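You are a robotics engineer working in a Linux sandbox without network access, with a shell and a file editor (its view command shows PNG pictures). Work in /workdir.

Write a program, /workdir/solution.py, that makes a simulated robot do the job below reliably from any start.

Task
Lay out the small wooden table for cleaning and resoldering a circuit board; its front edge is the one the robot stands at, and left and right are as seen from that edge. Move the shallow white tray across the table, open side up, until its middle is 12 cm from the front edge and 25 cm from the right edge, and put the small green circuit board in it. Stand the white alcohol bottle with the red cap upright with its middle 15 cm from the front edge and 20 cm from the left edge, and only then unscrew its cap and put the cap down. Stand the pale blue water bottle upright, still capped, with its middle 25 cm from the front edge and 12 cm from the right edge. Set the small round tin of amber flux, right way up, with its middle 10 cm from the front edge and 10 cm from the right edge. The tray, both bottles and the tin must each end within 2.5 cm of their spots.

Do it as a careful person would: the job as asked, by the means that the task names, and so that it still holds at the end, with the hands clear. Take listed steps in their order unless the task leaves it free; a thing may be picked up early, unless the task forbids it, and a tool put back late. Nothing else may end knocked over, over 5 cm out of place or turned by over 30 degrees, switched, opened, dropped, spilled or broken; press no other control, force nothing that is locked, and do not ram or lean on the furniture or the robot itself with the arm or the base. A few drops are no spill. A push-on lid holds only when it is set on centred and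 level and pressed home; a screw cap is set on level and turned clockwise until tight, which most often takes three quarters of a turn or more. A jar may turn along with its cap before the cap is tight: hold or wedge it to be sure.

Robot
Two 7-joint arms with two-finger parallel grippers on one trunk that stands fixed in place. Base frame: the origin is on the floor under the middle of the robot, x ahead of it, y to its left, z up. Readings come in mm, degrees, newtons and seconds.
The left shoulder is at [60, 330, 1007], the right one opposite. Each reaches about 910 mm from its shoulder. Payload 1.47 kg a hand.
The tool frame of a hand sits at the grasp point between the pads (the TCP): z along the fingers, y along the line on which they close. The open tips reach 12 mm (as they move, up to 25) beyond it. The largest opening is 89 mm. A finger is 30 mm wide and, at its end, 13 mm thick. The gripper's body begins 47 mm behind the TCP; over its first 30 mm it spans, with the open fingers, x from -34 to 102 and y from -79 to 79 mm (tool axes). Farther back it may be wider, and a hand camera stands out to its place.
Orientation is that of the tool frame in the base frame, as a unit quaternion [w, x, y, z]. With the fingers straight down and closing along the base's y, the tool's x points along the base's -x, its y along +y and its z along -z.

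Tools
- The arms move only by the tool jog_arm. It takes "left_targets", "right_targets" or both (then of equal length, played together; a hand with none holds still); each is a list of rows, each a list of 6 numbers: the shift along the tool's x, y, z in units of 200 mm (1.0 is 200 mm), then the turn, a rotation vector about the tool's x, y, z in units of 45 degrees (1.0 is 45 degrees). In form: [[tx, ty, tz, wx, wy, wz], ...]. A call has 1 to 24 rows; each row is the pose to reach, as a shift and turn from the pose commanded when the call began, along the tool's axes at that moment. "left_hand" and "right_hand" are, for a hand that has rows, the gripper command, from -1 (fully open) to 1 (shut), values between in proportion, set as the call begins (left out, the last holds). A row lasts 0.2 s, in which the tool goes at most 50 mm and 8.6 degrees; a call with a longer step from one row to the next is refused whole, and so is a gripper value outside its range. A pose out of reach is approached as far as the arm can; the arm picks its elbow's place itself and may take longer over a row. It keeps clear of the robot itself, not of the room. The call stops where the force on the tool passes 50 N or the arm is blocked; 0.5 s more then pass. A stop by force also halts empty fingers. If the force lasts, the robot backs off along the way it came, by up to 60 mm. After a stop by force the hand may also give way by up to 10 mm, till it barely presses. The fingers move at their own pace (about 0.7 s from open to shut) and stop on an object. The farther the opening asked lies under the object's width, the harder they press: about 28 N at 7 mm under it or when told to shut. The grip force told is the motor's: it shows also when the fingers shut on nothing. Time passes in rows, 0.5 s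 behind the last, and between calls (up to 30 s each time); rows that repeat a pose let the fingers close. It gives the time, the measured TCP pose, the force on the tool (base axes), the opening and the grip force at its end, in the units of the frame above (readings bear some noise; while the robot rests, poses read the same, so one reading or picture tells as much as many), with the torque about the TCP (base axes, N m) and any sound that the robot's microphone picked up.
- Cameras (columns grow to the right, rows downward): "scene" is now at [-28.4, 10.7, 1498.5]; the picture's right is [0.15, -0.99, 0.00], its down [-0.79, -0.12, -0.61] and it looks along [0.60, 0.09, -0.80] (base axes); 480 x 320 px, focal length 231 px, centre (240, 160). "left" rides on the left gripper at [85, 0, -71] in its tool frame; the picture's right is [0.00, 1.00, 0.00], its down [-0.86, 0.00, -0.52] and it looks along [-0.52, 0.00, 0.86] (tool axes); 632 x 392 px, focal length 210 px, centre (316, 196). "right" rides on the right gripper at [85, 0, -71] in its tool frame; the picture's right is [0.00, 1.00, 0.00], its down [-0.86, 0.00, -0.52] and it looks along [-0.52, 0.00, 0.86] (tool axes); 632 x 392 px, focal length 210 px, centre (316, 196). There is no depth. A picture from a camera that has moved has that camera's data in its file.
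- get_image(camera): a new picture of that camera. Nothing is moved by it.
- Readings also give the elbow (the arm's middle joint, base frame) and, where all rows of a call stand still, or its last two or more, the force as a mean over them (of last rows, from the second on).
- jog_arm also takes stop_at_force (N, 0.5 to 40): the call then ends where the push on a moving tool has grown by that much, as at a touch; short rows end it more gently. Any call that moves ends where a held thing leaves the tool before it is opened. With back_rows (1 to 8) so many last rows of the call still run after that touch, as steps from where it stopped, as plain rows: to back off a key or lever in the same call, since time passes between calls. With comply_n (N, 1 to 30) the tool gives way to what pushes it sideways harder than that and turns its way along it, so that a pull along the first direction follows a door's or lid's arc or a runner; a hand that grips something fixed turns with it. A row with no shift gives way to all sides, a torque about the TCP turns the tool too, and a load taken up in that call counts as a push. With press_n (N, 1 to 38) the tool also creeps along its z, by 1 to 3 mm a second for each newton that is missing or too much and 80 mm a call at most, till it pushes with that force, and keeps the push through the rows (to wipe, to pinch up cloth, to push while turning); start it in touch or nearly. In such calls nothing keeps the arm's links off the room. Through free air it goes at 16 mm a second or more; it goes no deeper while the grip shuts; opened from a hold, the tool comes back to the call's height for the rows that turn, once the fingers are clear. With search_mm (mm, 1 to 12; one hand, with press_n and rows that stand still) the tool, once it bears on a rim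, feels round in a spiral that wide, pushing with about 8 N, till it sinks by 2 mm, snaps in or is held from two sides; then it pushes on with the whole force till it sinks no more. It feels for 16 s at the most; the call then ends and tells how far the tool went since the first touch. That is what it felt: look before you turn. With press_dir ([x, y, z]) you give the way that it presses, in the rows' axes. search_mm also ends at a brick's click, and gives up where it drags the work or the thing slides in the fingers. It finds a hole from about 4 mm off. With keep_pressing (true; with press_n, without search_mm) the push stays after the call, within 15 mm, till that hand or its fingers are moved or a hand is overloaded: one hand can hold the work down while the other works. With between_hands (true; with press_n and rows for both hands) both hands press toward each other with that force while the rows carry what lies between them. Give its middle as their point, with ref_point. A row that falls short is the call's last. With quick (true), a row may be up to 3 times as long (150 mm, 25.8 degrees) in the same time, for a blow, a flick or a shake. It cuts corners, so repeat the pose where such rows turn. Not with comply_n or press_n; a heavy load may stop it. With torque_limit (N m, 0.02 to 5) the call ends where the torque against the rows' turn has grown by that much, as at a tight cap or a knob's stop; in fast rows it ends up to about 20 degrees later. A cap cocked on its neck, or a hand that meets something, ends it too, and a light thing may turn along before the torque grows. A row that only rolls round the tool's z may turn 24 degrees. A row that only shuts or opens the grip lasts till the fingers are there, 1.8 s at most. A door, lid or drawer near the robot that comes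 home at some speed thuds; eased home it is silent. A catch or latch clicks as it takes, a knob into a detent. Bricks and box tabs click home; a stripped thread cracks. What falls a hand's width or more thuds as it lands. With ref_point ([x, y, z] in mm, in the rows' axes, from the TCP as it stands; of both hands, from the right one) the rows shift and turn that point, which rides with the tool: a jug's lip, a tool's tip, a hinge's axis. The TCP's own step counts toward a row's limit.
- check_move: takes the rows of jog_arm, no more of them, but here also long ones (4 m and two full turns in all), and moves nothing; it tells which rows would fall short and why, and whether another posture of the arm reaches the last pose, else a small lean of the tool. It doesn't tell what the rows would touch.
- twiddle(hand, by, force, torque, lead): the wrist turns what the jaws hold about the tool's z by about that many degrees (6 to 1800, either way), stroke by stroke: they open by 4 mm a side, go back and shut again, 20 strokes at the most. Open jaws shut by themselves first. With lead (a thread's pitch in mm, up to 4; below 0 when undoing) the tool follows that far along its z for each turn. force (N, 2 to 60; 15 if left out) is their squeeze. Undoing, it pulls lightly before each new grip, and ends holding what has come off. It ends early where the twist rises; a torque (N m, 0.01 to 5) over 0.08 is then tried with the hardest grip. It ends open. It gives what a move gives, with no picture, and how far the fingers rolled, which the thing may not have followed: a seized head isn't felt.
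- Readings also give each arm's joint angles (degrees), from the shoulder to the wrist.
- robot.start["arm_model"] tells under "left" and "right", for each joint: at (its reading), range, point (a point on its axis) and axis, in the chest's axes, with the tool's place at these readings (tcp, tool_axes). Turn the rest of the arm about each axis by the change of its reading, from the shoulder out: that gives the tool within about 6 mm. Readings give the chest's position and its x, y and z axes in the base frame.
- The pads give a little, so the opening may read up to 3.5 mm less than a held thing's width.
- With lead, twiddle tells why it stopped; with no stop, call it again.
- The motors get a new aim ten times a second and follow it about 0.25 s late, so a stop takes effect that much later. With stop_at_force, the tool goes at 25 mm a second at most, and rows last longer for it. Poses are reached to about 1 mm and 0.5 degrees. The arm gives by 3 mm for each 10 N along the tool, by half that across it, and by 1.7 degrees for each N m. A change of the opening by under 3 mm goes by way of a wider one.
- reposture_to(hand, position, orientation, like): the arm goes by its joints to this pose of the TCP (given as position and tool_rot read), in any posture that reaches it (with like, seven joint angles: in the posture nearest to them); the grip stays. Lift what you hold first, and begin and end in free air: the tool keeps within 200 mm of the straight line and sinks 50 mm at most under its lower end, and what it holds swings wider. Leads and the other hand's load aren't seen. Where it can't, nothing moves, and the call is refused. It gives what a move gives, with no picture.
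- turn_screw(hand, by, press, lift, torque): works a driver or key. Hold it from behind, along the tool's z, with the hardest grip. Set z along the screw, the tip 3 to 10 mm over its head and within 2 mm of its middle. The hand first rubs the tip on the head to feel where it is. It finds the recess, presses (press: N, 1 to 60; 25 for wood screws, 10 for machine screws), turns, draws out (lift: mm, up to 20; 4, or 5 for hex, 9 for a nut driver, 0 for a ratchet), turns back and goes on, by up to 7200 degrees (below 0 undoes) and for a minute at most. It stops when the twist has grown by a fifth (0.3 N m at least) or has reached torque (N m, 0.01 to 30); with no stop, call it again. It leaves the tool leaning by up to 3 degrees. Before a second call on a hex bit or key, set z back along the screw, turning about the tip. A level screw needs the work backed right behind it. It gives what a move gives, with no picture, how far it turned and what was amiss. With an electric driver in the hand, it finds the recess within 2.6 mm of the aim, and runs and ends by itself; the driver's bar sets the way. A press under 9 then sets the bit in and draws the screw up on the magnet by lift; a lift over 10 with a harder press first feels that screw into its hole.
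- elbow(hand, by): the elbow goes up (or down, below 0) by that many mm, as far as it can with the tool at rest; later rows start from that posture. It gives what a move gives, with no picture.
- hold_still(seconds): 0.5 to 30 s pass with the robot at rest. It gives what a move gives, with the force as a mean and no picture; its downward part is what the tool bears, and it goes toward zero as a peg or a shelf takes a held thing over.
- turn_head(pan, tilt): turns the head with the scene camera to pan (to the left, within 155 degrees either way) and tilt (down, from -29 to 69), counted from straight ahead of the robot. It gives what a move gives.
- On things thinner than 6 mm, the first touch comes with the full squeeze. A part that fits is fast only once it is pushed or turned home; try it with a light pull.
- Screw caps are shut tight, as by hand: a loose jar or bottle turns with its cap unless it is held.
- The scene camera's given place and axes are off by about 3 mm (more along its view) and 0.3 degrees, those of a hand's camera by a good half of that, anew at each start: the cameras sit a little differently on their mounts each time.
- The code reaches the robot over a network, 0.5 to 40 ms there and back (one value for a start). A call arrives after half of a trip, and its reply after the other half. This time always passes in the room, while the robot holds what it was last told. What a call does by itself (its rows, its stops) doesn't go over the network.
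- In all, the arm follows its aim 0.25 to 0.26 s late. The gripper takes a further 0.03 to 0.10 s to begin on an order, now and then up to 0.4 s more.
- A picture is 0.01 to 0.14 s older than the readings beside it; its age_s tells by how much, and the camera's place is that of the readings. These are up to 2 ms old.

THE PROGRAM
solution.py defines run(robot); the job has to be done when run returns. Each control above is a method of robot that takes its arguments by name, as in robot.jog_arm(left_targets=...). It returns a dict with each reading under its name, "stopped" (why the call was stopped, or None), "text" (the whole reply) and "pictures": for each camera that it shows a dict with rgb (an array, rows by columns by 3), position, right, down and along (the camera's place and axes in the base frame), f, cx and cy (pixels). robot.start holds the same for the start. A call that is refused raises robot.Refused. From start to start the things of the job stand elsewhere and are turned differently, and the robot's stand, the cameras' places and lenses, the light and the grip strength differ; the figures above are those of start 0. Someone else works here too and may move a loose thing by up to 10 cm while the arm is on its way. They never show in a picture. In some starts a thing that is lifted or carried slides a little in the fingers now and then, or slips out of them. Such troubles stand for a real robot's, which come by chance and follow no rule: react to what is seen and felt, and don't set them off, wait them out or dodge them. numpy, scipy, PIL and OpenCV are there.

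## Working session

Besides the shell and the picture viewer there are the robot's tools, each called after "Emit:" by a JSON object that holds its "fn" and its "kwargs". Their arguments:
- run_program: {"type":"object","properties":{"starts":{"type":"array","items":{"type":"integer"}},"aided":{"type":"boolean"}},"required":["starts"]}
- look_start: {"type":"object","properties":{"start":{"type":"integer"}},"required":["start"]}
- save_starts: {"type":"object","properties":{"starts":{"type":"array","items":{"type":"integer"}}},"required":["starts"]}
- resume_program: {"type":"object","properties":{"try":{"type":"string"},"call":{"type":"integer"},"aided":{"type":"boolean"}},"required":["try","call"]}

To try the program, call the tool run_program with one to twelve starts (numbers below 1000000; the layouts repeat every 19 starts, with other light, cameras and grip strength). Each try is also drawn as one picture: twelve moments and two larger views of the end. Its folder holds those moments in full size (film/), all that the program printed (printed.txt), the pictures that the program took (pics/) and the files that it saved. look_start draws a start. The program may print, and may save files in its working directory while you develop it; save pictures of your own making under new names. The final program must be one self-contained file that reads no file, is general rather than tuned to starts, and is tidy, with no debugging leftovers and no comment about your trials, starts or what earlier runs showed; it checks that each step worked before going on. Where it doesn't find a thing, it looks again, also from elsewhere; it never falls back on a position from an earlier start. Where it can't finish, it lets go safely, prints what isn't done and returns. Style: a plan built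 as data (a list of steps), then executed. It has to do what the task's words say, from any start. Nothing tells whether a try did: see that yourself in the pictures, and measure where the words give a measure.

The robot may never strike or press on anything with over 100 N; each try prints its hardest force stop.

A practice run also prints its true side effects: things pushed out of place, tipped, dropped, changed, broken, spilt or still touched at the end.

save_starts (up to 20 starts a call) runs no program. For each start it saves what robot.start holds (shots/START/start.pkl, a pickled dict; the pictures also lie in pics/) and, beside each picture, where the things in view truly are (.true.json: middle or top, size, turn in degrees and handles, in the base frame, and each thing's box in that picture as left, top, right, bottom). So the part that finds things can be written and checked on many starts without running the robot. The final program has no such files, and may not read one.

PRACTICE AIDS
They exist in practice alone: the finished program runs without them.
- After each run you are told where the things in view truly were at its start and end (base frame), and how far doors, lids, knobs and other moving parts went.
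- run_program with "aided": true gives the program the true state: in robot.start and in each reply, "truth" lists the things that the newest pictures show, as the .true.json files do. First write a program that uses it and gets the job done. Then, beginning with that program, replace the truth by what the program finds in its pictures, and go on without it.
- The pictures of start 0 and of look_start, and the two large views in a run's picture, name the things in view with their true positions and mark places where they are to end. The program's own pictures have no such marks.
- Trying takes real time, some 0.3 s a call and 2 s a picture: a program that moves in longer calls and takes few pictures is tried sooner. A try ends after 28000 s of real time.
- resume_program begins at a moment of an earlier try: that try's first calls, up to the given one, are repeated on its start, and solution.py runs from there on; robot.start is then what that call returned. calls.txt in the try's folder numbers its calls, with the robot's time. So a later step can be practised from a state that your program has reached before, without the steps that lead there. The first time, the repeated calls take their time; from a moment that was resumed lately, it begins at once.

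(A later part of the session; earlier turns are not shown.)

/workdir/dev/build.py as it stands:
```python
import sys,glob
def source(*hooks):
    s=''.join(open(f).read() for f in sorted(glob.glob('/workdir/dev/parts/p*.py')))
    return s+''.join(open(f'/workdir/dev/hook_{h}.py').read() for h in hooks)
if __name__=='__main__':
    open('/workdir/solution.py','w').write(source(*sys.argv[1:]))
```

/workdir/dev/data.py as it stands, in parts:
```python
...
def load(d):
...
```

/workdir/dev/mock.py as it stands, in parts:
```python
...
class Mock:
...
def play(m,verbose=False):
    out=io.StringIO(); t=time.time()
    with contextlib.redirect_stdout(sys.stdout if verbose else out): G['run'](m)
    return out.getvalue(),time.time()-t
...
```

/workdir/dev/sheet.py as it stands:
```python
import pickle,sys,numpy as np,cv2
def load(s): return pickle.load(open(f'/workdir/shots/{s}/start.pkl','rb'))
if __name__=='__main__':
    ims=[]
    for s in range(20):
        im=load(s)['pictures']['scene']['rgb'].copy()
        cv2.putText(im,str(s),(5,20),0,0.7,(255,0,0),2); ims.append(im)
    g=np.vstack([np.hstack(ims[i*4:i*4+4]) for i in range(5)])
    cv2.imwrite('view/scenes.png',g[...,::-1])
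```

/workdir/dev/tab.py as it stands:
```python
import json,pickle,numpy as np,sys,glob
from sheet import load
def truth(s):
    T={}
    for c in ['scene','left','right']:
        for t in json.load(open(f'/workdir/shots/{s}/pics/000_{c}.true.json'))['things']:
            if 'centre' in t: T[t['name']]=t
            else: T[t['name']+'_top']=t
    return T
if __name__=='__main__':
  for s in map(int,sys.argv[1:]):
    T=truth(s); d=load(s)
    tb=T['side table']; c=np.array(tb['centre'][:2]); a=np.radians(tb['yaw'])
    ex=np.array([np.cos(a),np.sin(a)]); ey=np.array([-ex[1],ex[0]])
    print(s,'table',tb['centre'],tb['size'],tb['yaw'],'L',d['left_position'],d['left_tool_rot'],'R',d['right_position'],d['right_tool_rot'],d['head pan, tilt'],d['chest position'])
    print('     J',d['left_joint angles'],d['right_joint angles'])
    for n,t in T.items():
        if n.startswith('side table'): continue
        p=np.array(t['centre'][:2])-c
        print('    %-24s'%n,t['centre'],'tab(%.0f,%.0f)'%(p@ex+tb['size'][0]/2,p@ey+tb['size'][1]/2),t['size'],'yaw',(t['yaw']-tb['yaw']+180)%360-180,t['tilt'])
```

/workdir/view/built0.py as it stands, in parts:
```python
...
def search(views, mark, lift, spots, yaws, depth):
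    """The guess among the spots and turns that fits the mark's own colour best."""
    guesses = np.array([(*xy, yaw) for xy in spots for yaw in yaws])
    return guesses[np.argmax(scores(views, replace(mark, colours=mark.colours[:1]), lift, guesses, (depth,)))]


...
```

View /workdir/view/t1.png

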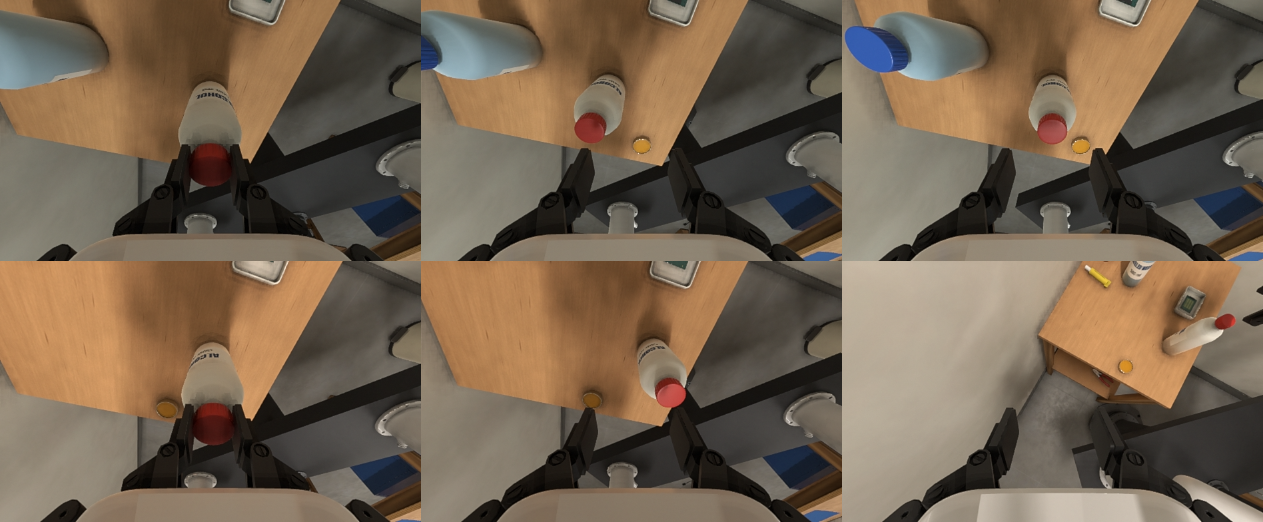

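```bash
cd /workdir; grep -n -A12 -m1 UNSCREW runs/014_start3/printed.txt | cut -c1-170; grep -h -o "dq=[0-9.]*" runs/014_*/printed.txt | cut -d= -f2 | sort -n | awk '{a[NR]=$1} END{print NR, a[int(NR*.5)], a[int(NR*.9)], a[int(NR*.95)], a[NR]}'; grep -H -E "dq=([1-9][0-9]+)\." runs/014_*/printed.txt | cut -c1-150 | grep -v start3 | head -20
cd dev; python3 - <<'E'
import mock, numpy as np
m=mock.Mock(3); o,t=mock.play(m); L=o.split('\n'); i=[k for k,l in enumerate(L) if l.startswith('UNSCREW')][0]; print('\n'.join(l[:150] for l in L[i:i+12]))
E
```

```text
44:UNSCREW alcohol bottle right turn30 w69 lean85 shift0 left turn270 w35 lean0 shift0 cpu 6.0
45-    67.5 reposture L [-237.3  329.2  400.3   33.9   35.1] J[-53, -44, -2, 131, 31, 78, -68] w66.8 g0.1 F[0.0, -0.4, 0.9] dq=1.6  r3.6
46-    73.0 reposture R [186.4  91.6 268.9  74.9  85.2] J[122, 84, -98, 148, -15, -57, 91] w71.1 g0.1 F[-0.1, 0.1, 0.1] dq=84.9  r8.0
47-    73.9 jog_arm   R [186.5  91.5 268.8  74.9  85.2] J[122, 84, -98, 149, -15, -57, 91] w88.8 g0.2 F[-0.3, -0.1, -0.9] {'right_hand': -1.0}  r1.6
48-unscrew the cap of the alcohol bottle and put it down: there is no room to take the alcohol bottle
49-SURVEY {'alcohol bottle'} cpu 6.2
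50-    75.8 reposture R [312.6 195.4 207.9  61.1  62.9] J[84, 36, -58, 122, -6, -24, 44] w88.8 g0.0 F[0.2, -0.1, -1.3] dq=1.0  r2.7
51-    77.9 reposture R [287.9 126.6 380.2  78.1  35. ] J[43, -1, -9, 104, 0, 42, 1] w88.8 g0.1 F[0.8, 0.2, -0.1] dq=9.7  r3.0
52-UNSCREW alcohol bottle right turn30 w69 lean85 shift0 left turn270 w35 lean0 shift0 cpu 6.5
53-    81.6 reposture R [185.9  91.2 268.8  75.   85. ] J[122, 83, -98, 148, -15, -57, 91] w88.8 g0.0 F[-0.6, -0.6, 0.3] dq=84.9  r5.2
54-    82.3 jog_arm   R [186.1  91.6 268.4  75.   84.9] J[122, 83, -98, 148, -15, -57, 91] w88.8 g0.1 F[-0.7, 0.9, 1.0] {'right_hand': -1.0}  r1.0
55-unscrew the cap of the alcohol bottle and put it down: there is no room to take the alcohol bottle
56-SURVEY {'alcohol bottle'} cpu 6.6
232 2.7 11.9 15.2 85.4
runs/014_start1/printed.txt:     6.2 reposture R [286.  164.5 379.6  73.7  35.1] J[43, -2, -14, 105, 0, 42, 0] w88.9 g0.0 F[-0.2, 0.4, -0.9] dq=14.1  
runs/014_start15/printed.txt:    59.7 reposture R [147.  308.8 240.9 105.2  -0.5] J[-3, 0, 11, 111, 0, 69, -6] w71.8 g0.0 F[-0.4, -0.1, -0.4] dq=11.4 
runs/014_start15/printed.txt:    79.3 reposture L [-103.6  391.2  414.2   24.9   55.4] J[-14, -1, 46, 114, 16, 8, -65] w88.8 g0.1 F[0.2, 0.1, 0.4] dq=
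runs/014_start15/printed.txt:   188.5 reposture R [ 64.4 297.1 226.8 104.9  -0.1] J[5, 2, 14, 111, -1, 67, 4] w66.8 g0.0 F[1.2, 0.1, 0.4] dq=14.2  r5.
runs/014_start16/printed.txt:    15.5 reposture L [192.8 272.9 223.9   0.2  14.9] J[4, 3, 15, 114, 7, 49, -30] w88.7 g0.0 F[0.1, -0.1, 0.5] dq=11.9  r
runs/014_start4/printed.txt:    36.5 reposture R [241.8  63.2 229.3  -5.9  15.1] J[23, 2, 14, 112, -17, 66, 95] w88.8 g0.0 F[-0.1, 0.1, -0.4] dq=17.1 
runs/014_start4/printed.txt:    60.5 reposture L [ 87.2 260.8 240.8  29.9   0.2] J[6, 2, 14, 110, 0, 69, 5] w88.6 g0.1 F[-0.4, 0.9, 0.1] dq=14.3  r3.1
runs/014_start4/printed.txt:   182.4 reposture R [ 84.  108.  229.1  74.9  15. ] J[39, -1, 11, 119, -7, 48, 24] w66.7 g0.0 F[0.0, 0.1, -0.2] dq=13.6  
runs/014_start5/printed.txt:    45.4 reposture R [296.3 174.4 380.6  77.4  34.7] J[22, -1, 11, 104, 0, 42, 0] w70.9 g0.1 F[0.5, 0.7, -0.8] dq=10.6  r3
runs/014_start5/printed.txt:    62.9 reposture R [296.7 174.5 380.4  77.6  34.8] J[22, -1, 10, 104, 1, 42, -1] w70.9 g0.0 F[0.1, -1.2, 0.8] dq=10.1  r
runs/014_start6/printed.txt:   172.9 reposture R [100.7  59.  227.4 105.    0.4] J[42, 0, 11, 114, 0, 66, -7] w66.8 g0.1 F[1.7, 0.5, 0.4] dq=10.6  r3.
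runs/014_start7/printed.txt:   185.3 reposture R [ 56.  118.9 228.9  74.9  15.3] J[45, 2, 9, 116, -9, 49, 28] w66.9 g0.0 F[-0.2, -0.2, -0.4] dq=11.5  
runs/014_start8/printed.txt:     6.2 reposture R [296.7 174.6 379.8  77.4  34.9] J[45, -1, -13, 104, 0, 42, 0] w88.9 g0.0 F[0.3, -0.9, -0.3] dq=12.9  
runs/014_start8/printed.txt:    50.8 reposture L [136.3 245.6 240.8  29.9   0.1] J[9, 0, 12, 111, 0, 69, 6] w88.7 g0.1 F[0.4, 0.1, -0.4] dq=12.3  r3.2
runs/014_start8/printed.txt:   150.0 reposture R [504.3 272.7 229.4  59.8  60.2] J[29, 34, -10, 98, 8, -12, 0] w88.3 g0.1 F[1.2, -0.1, 0.5] dq=12.9  r
runs/014_start9/printed.txt:    12.7 reposture L [219.5 116.4 221.7   0.2  -0.2] J[17, 2, 15, 112, -1, 66, -13] w88.9 g0.1 F[0.0, -1.0, -0.6] dq=15.2 
runs/014_start9/printed.txt:    99.1 reposture R [215.6  90.4 269.  104.8  85.2] J[-38, 70, 91, 150, 4, -51, -72] w71.2 g0.1 F[-0.1, -0.2, 0.8] dq=62.
UNSCREW alcohol bottle right turn30 w69 lean85 shift0 left turn270 w35 lean0 shift0 cpu 5.4
    58.2 reposture L [-237.   329.5  400.    33.8   35. ] J[-55, -43, -1, 131, 32, 78, -69] w67.0 g0.0 F0 dq=0.0  r0.0
    61.5 reposture R [183.9  90.  268.7  75.   85. ] J[98, 21, -46, 147, 24, -63, 7] w71.0 g0.0 F0 dq=0.0  r0.0
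    62.2 jog_arm   R [183.9  90.  268.7  75.   85. ] J[98, 21, -46, 147, 24, -63, 7] w88.9 g0.0 F0 {'right_hand': -1.0}  r0.0
    63.9 jog_arm   R [183.9  90.   82.8  75.   85. ] J[84, 61, -31, 135, 31, -79, 29] w88.9 g0.0 F0   r0.0
    64.6 jog_arm   R [187.7 104.4  81.6  75.   85. ] J[83, 61, -32, 132, 30, -78, 29] w88.9 g0.0 F0   r0.0
    66.9 jog_arm   R [199.3 147.7  77.6  75.   85. ] J[80, 64, -33, 124, 28, -73, 28] w88.9 g0.0 F0 {'stop_at_force': 3}  r0.0
    67.6 jog_arm   R [199.3 147.7  77.6  75.   85. ] J[80, 64, -33, 124, 28, -73, 28] w69.0 g20.0 F0 {'right_hand': -0.28}  r0.0
    70.0 reposture L [199.4 149.8 244.7 -45.    0. ] J[29, 9, 0, 100, 0, 71, -61] w67.0 g0.0 F0 dq=0.0  r0.0
    70.7 jog_arm   L [199.4 149.8 244.7 -45.    0. ] J[29, 9, 0, 100, 0, 71, -61] w55.0 g0.0 F0 {'left_hand': -0.24}  r0.0
    71.4 jog_arm   L [199.4 149.8 244.7 -45.    0. ] J[29, 9, 0, 100, 0, 71, -61] w55.0 g0.0 F0   r0.0
    72.3 jog_arm   L [199.8 149.9 206.7 -45.    0. ] J[29, 10, 0, 105, 0, 65, -61] w55.0 g0.0 F0   r0.0
```

```bash
cd /workdir; for d in runs/012_* runs/014_*; do grep -A6 -m1 UNSCREW $d/printed.txt | grep -E "reposture.* (6[4-9]|7[0-9]|8[0-9])\.[0-9]?\] J" | head -1 | cut -c1-135 | sed "s|^|${d:5:12} |"; done; python3 - <<'E'
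import re,glob
rows=[]
for f in glob.glob('/workdir/runs/01[24]*/printed.txt'):
    for l in open(f):
        m=re.search(r'reposture . \[.*\] J\[(.*?)\].*dq=([0-9.]+)',l)
        if m: J=eval(m.group(1)); rows.append((J[3],float(m.group(2)),J))
rows.sort(reverse=True); print([(a,b) for a,b,c in rows if b<80][:30])
E
python3 -c "
import pickle; s=pickle.load(open('/workdir/shots/0/start.pkl','rb')); print(s['arm_model']['left']['range'])"
```

```text
012_start0     76.4 reposture R [230.6  97.9 268.9 119.7  84.8] J[-65, 78, 91, 151, -16, -11, -66] w71.2 g0.0 F[-0.7, -0.8, -0.2] dq=9.6  r4.4
012_start15     95.2 reposture L [135.2 151.3 269.    0.2  84.8] J[-14, 73, 84, 126, -12, -22, -63] w88.8 g0.0 F[0.2, 0.1, 0.0] dq=0.4  r3.1
014_start1    102.9 reposture R [215.3  89.3 269.3 105.1  84.9] J[-66, 71, 93, 156, -7, -31, -67] w71.1 g0.1 F[0.0, 0.1, -0.3] dq=3.4  r3.8
014_start12     88.9 reposture R [243.2 104.8 269.  135.2  84.8] J[-22, 6, 34, 130, 92, 76, -136] w71.4 g0.1 F[-0.2, 0.5, 0.2] dq=3.0  r3.0
014_start15     81.5 reposture L [139.9 152.9 269.3  -0.   84.7] J[-12, 72, 83, 124, -16, -22, -60] w88.8 g0.1 F[0.6, -0.5, 0.1] dq=3.0  r3.0
014_start3     73.0 reposture R [186.4  91.6 268.9  74.9  85.2] J[122, 84, -98, 148, -15, -57, 91] w71.1 g0.1 F[-0.1, 0.1, 0.1] dq=84.9  r8.0
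014_start5    131.4 reposture R [245.  105.8 269.1 134.9  84.8] J[-20, 6, 31, 130, 92, 76, -135] w66.5 g0.0 F[-0.3, 0.5, 0.1] dq=5.6  r2.8
014_start7     87.6 reposture R [216.2  87.7 268.4 105.1  85.1] J[-66, 72, 93, 157, -6, -31, -69] w71.3 g0.1 F[0.5, -1.4, 0.7] dq=3.2  r3.8
014_start8     69.2 reposture R [244.5 105.5 268.8 135.   85.1] J[-18, 6, 30, 130, 93, 76, -136] w70.3 g0.1 F[0.6, -0.2, 0.6] dq=7.2  r3.1
014_start9     99.1 reposture R [215.6  90.4 269.  104.8  85.2] J[-38, 70, 91, 150, 4, -51, -72] w71.2 g0.1 F[-0.1, -0.2, 0.8] dq=62.4  r3.5
[(157, 3.2), (156, 3.9), (156, 3.4), (156, 1.2), (151, 9.6), (150, 62.4), (145, 2.8), (145, 1.1), (145, 0.4), (142, 5.5), (140, 1.1), (140, 0.8), (138, 1.4), (138, 1.2), (138, 1.1), (138, 1.0), (138, 0.8), (138, 0.7), (138, 0.6), (138, 0.2), (136, 2.9), (133, 2.1), (132, 5.1), (132, 4.8), (132, 3.8), (132, 3.8), (132, 3.8), (132, 3.6), (132, 3.6), (132, 3.4)]
[[-175.0, 175.0], [-116.0, 118.0], [-175.0, 175.0], [-3.0, 181.0], [-175.0, 175.0], [-95.0, 178.0], [-175.0, 175.0]]
```

```bash
cd /workdir/dev; export OMP_NUM_THREADS=1 OPENBLAS_NUM_THREADS=1; timeout 550 python3 - <<'E'
import mock, numpy as np, re, glob
G=mock.G
for n in range(19):
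    m=mock.Mock(n); o,t=mock.play(m); L=o.split('\n'); i=[k for k,l in enumerate(L) if l.startswith('UNSCREW')][0]
    J=[(l[19],eval(re.search(r'J(\[.*?\])',l).group(1))) for l in L[i:i+10] if re.search(r' (6[4-9]|7[0-9]|8[0-9])\.[0-9 ]?\] J',l)]
    print(n,J[0],J[-1][1])
print('real, most negative j6:')
rows=[]
for f in glob.glob('/workdir/runs/0*/printed.txt'):
    for l in open(f):
        m=re.search(r'J\[(.*?)\]',l)
        if m:
            try: J=eval(m.group(1)); rows.append((J[5],J[6]))
            except Exception: pass
print(sorted(set(rows))[:25])
E
```

```text
0 ('R', [-25, 7, 37, 130, 92, 75, -136]) [-13, 42, 34, 122, 94, 60, -161]
1 ('R', [-65, 73, 94, 156, -4, -31, -71]) [-50, 103, 67, 139, -24, -33, -90]
2 ('R', [-25, 6, 37, 130, 92, 76, -136]) [-13, 41, 34, 122, 94, 60, -161]
3 ('R', [98, 21, -46, 147, 24, -63, 7]) [80, 64, -33, 124, 28, -73, 28]
4 ('R', [-65, 73, 94, 156, -4, -31, -71]) [-50, 103, 67, 139, -24, -34, -89]
5 ('R', [-25, 6, 37, 130, 92, 75, -136]) [-13, 41, 34, 122, 94, 60, -161]
6 ('R', [-25, 7, 37, 130, 92, 75, -136]) [-13, 42, 34, 122, 94, 60, -161]
7 ('R', [-65, 73, 94, 156, -4, -31, -71]) [-50, 103, 67, 139, -24, -33, -90]
8 ('R', [-25, 7, 37, 130, 92, 75, -136]) [-13, 42, 34, 122, 94, 60, -161]
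9 ('R', [-18, 25, 53, 146, -27, -60, -10]) [3, 67, 37, 124, -32, -69, -31]
10 ('R', [-25, 7, 37, 130, 92, 75, -136]) [-13, 42, 34, 122, 94, 60, -161]
11 ('R', [-25, 7, 37, 130, 92, 75, -136]) [-13, 42, 34, 122, 94, 60, -161]
12 ('R', [-25, 6, 37, 130, 92, 75, -136]) [-13, 41, 34, 122, 94, 60, -161]
13 ('R', [-25, 7, 37, 130, 92, 75, -136]) [-13, 42, 34, 122, 94, 60, -161]
14 ('R', [-25, 6, 37, 130, 92, 75, -136]) [-13, 41, 34, 122, 94, 60, -161]
15 ('L', [-13, 73, 84, 125, -13, -22, -62]) [0, 104, 75, 106, -30, -20, -75]
16 ('R', [-25, 7, 37, 130, 92, 75, -136]) [-13, 42, 34, 122, 94, 60, -161]
17 ('R', [-65, 73, 94, 156, -3, -31, -71]) [-50, 103, 67, 139, -24, -33, -90]
18 ('R', [98, 22, -46, 147, 24, -63, 7]) [80, 65, -33, 124, 28, -73, 28]
real, most negative j6:
[(-59, -52), (-58, -52), (-58, -51), (-57, -52), (-57, 91), (-57, 92), (-56, 91), (-52, -81), (-51, -80), (-51, -79), (-51, -72), (-51, -71), (-48, -33), (-47, -34), (-46, -36), (-44, -10), (-39, -39), (-36, -40), (-36, 140), (-35, -85), (-34, -89), (-34, -87), (-34, -86), (-33, -89), (-33, -86)]
```

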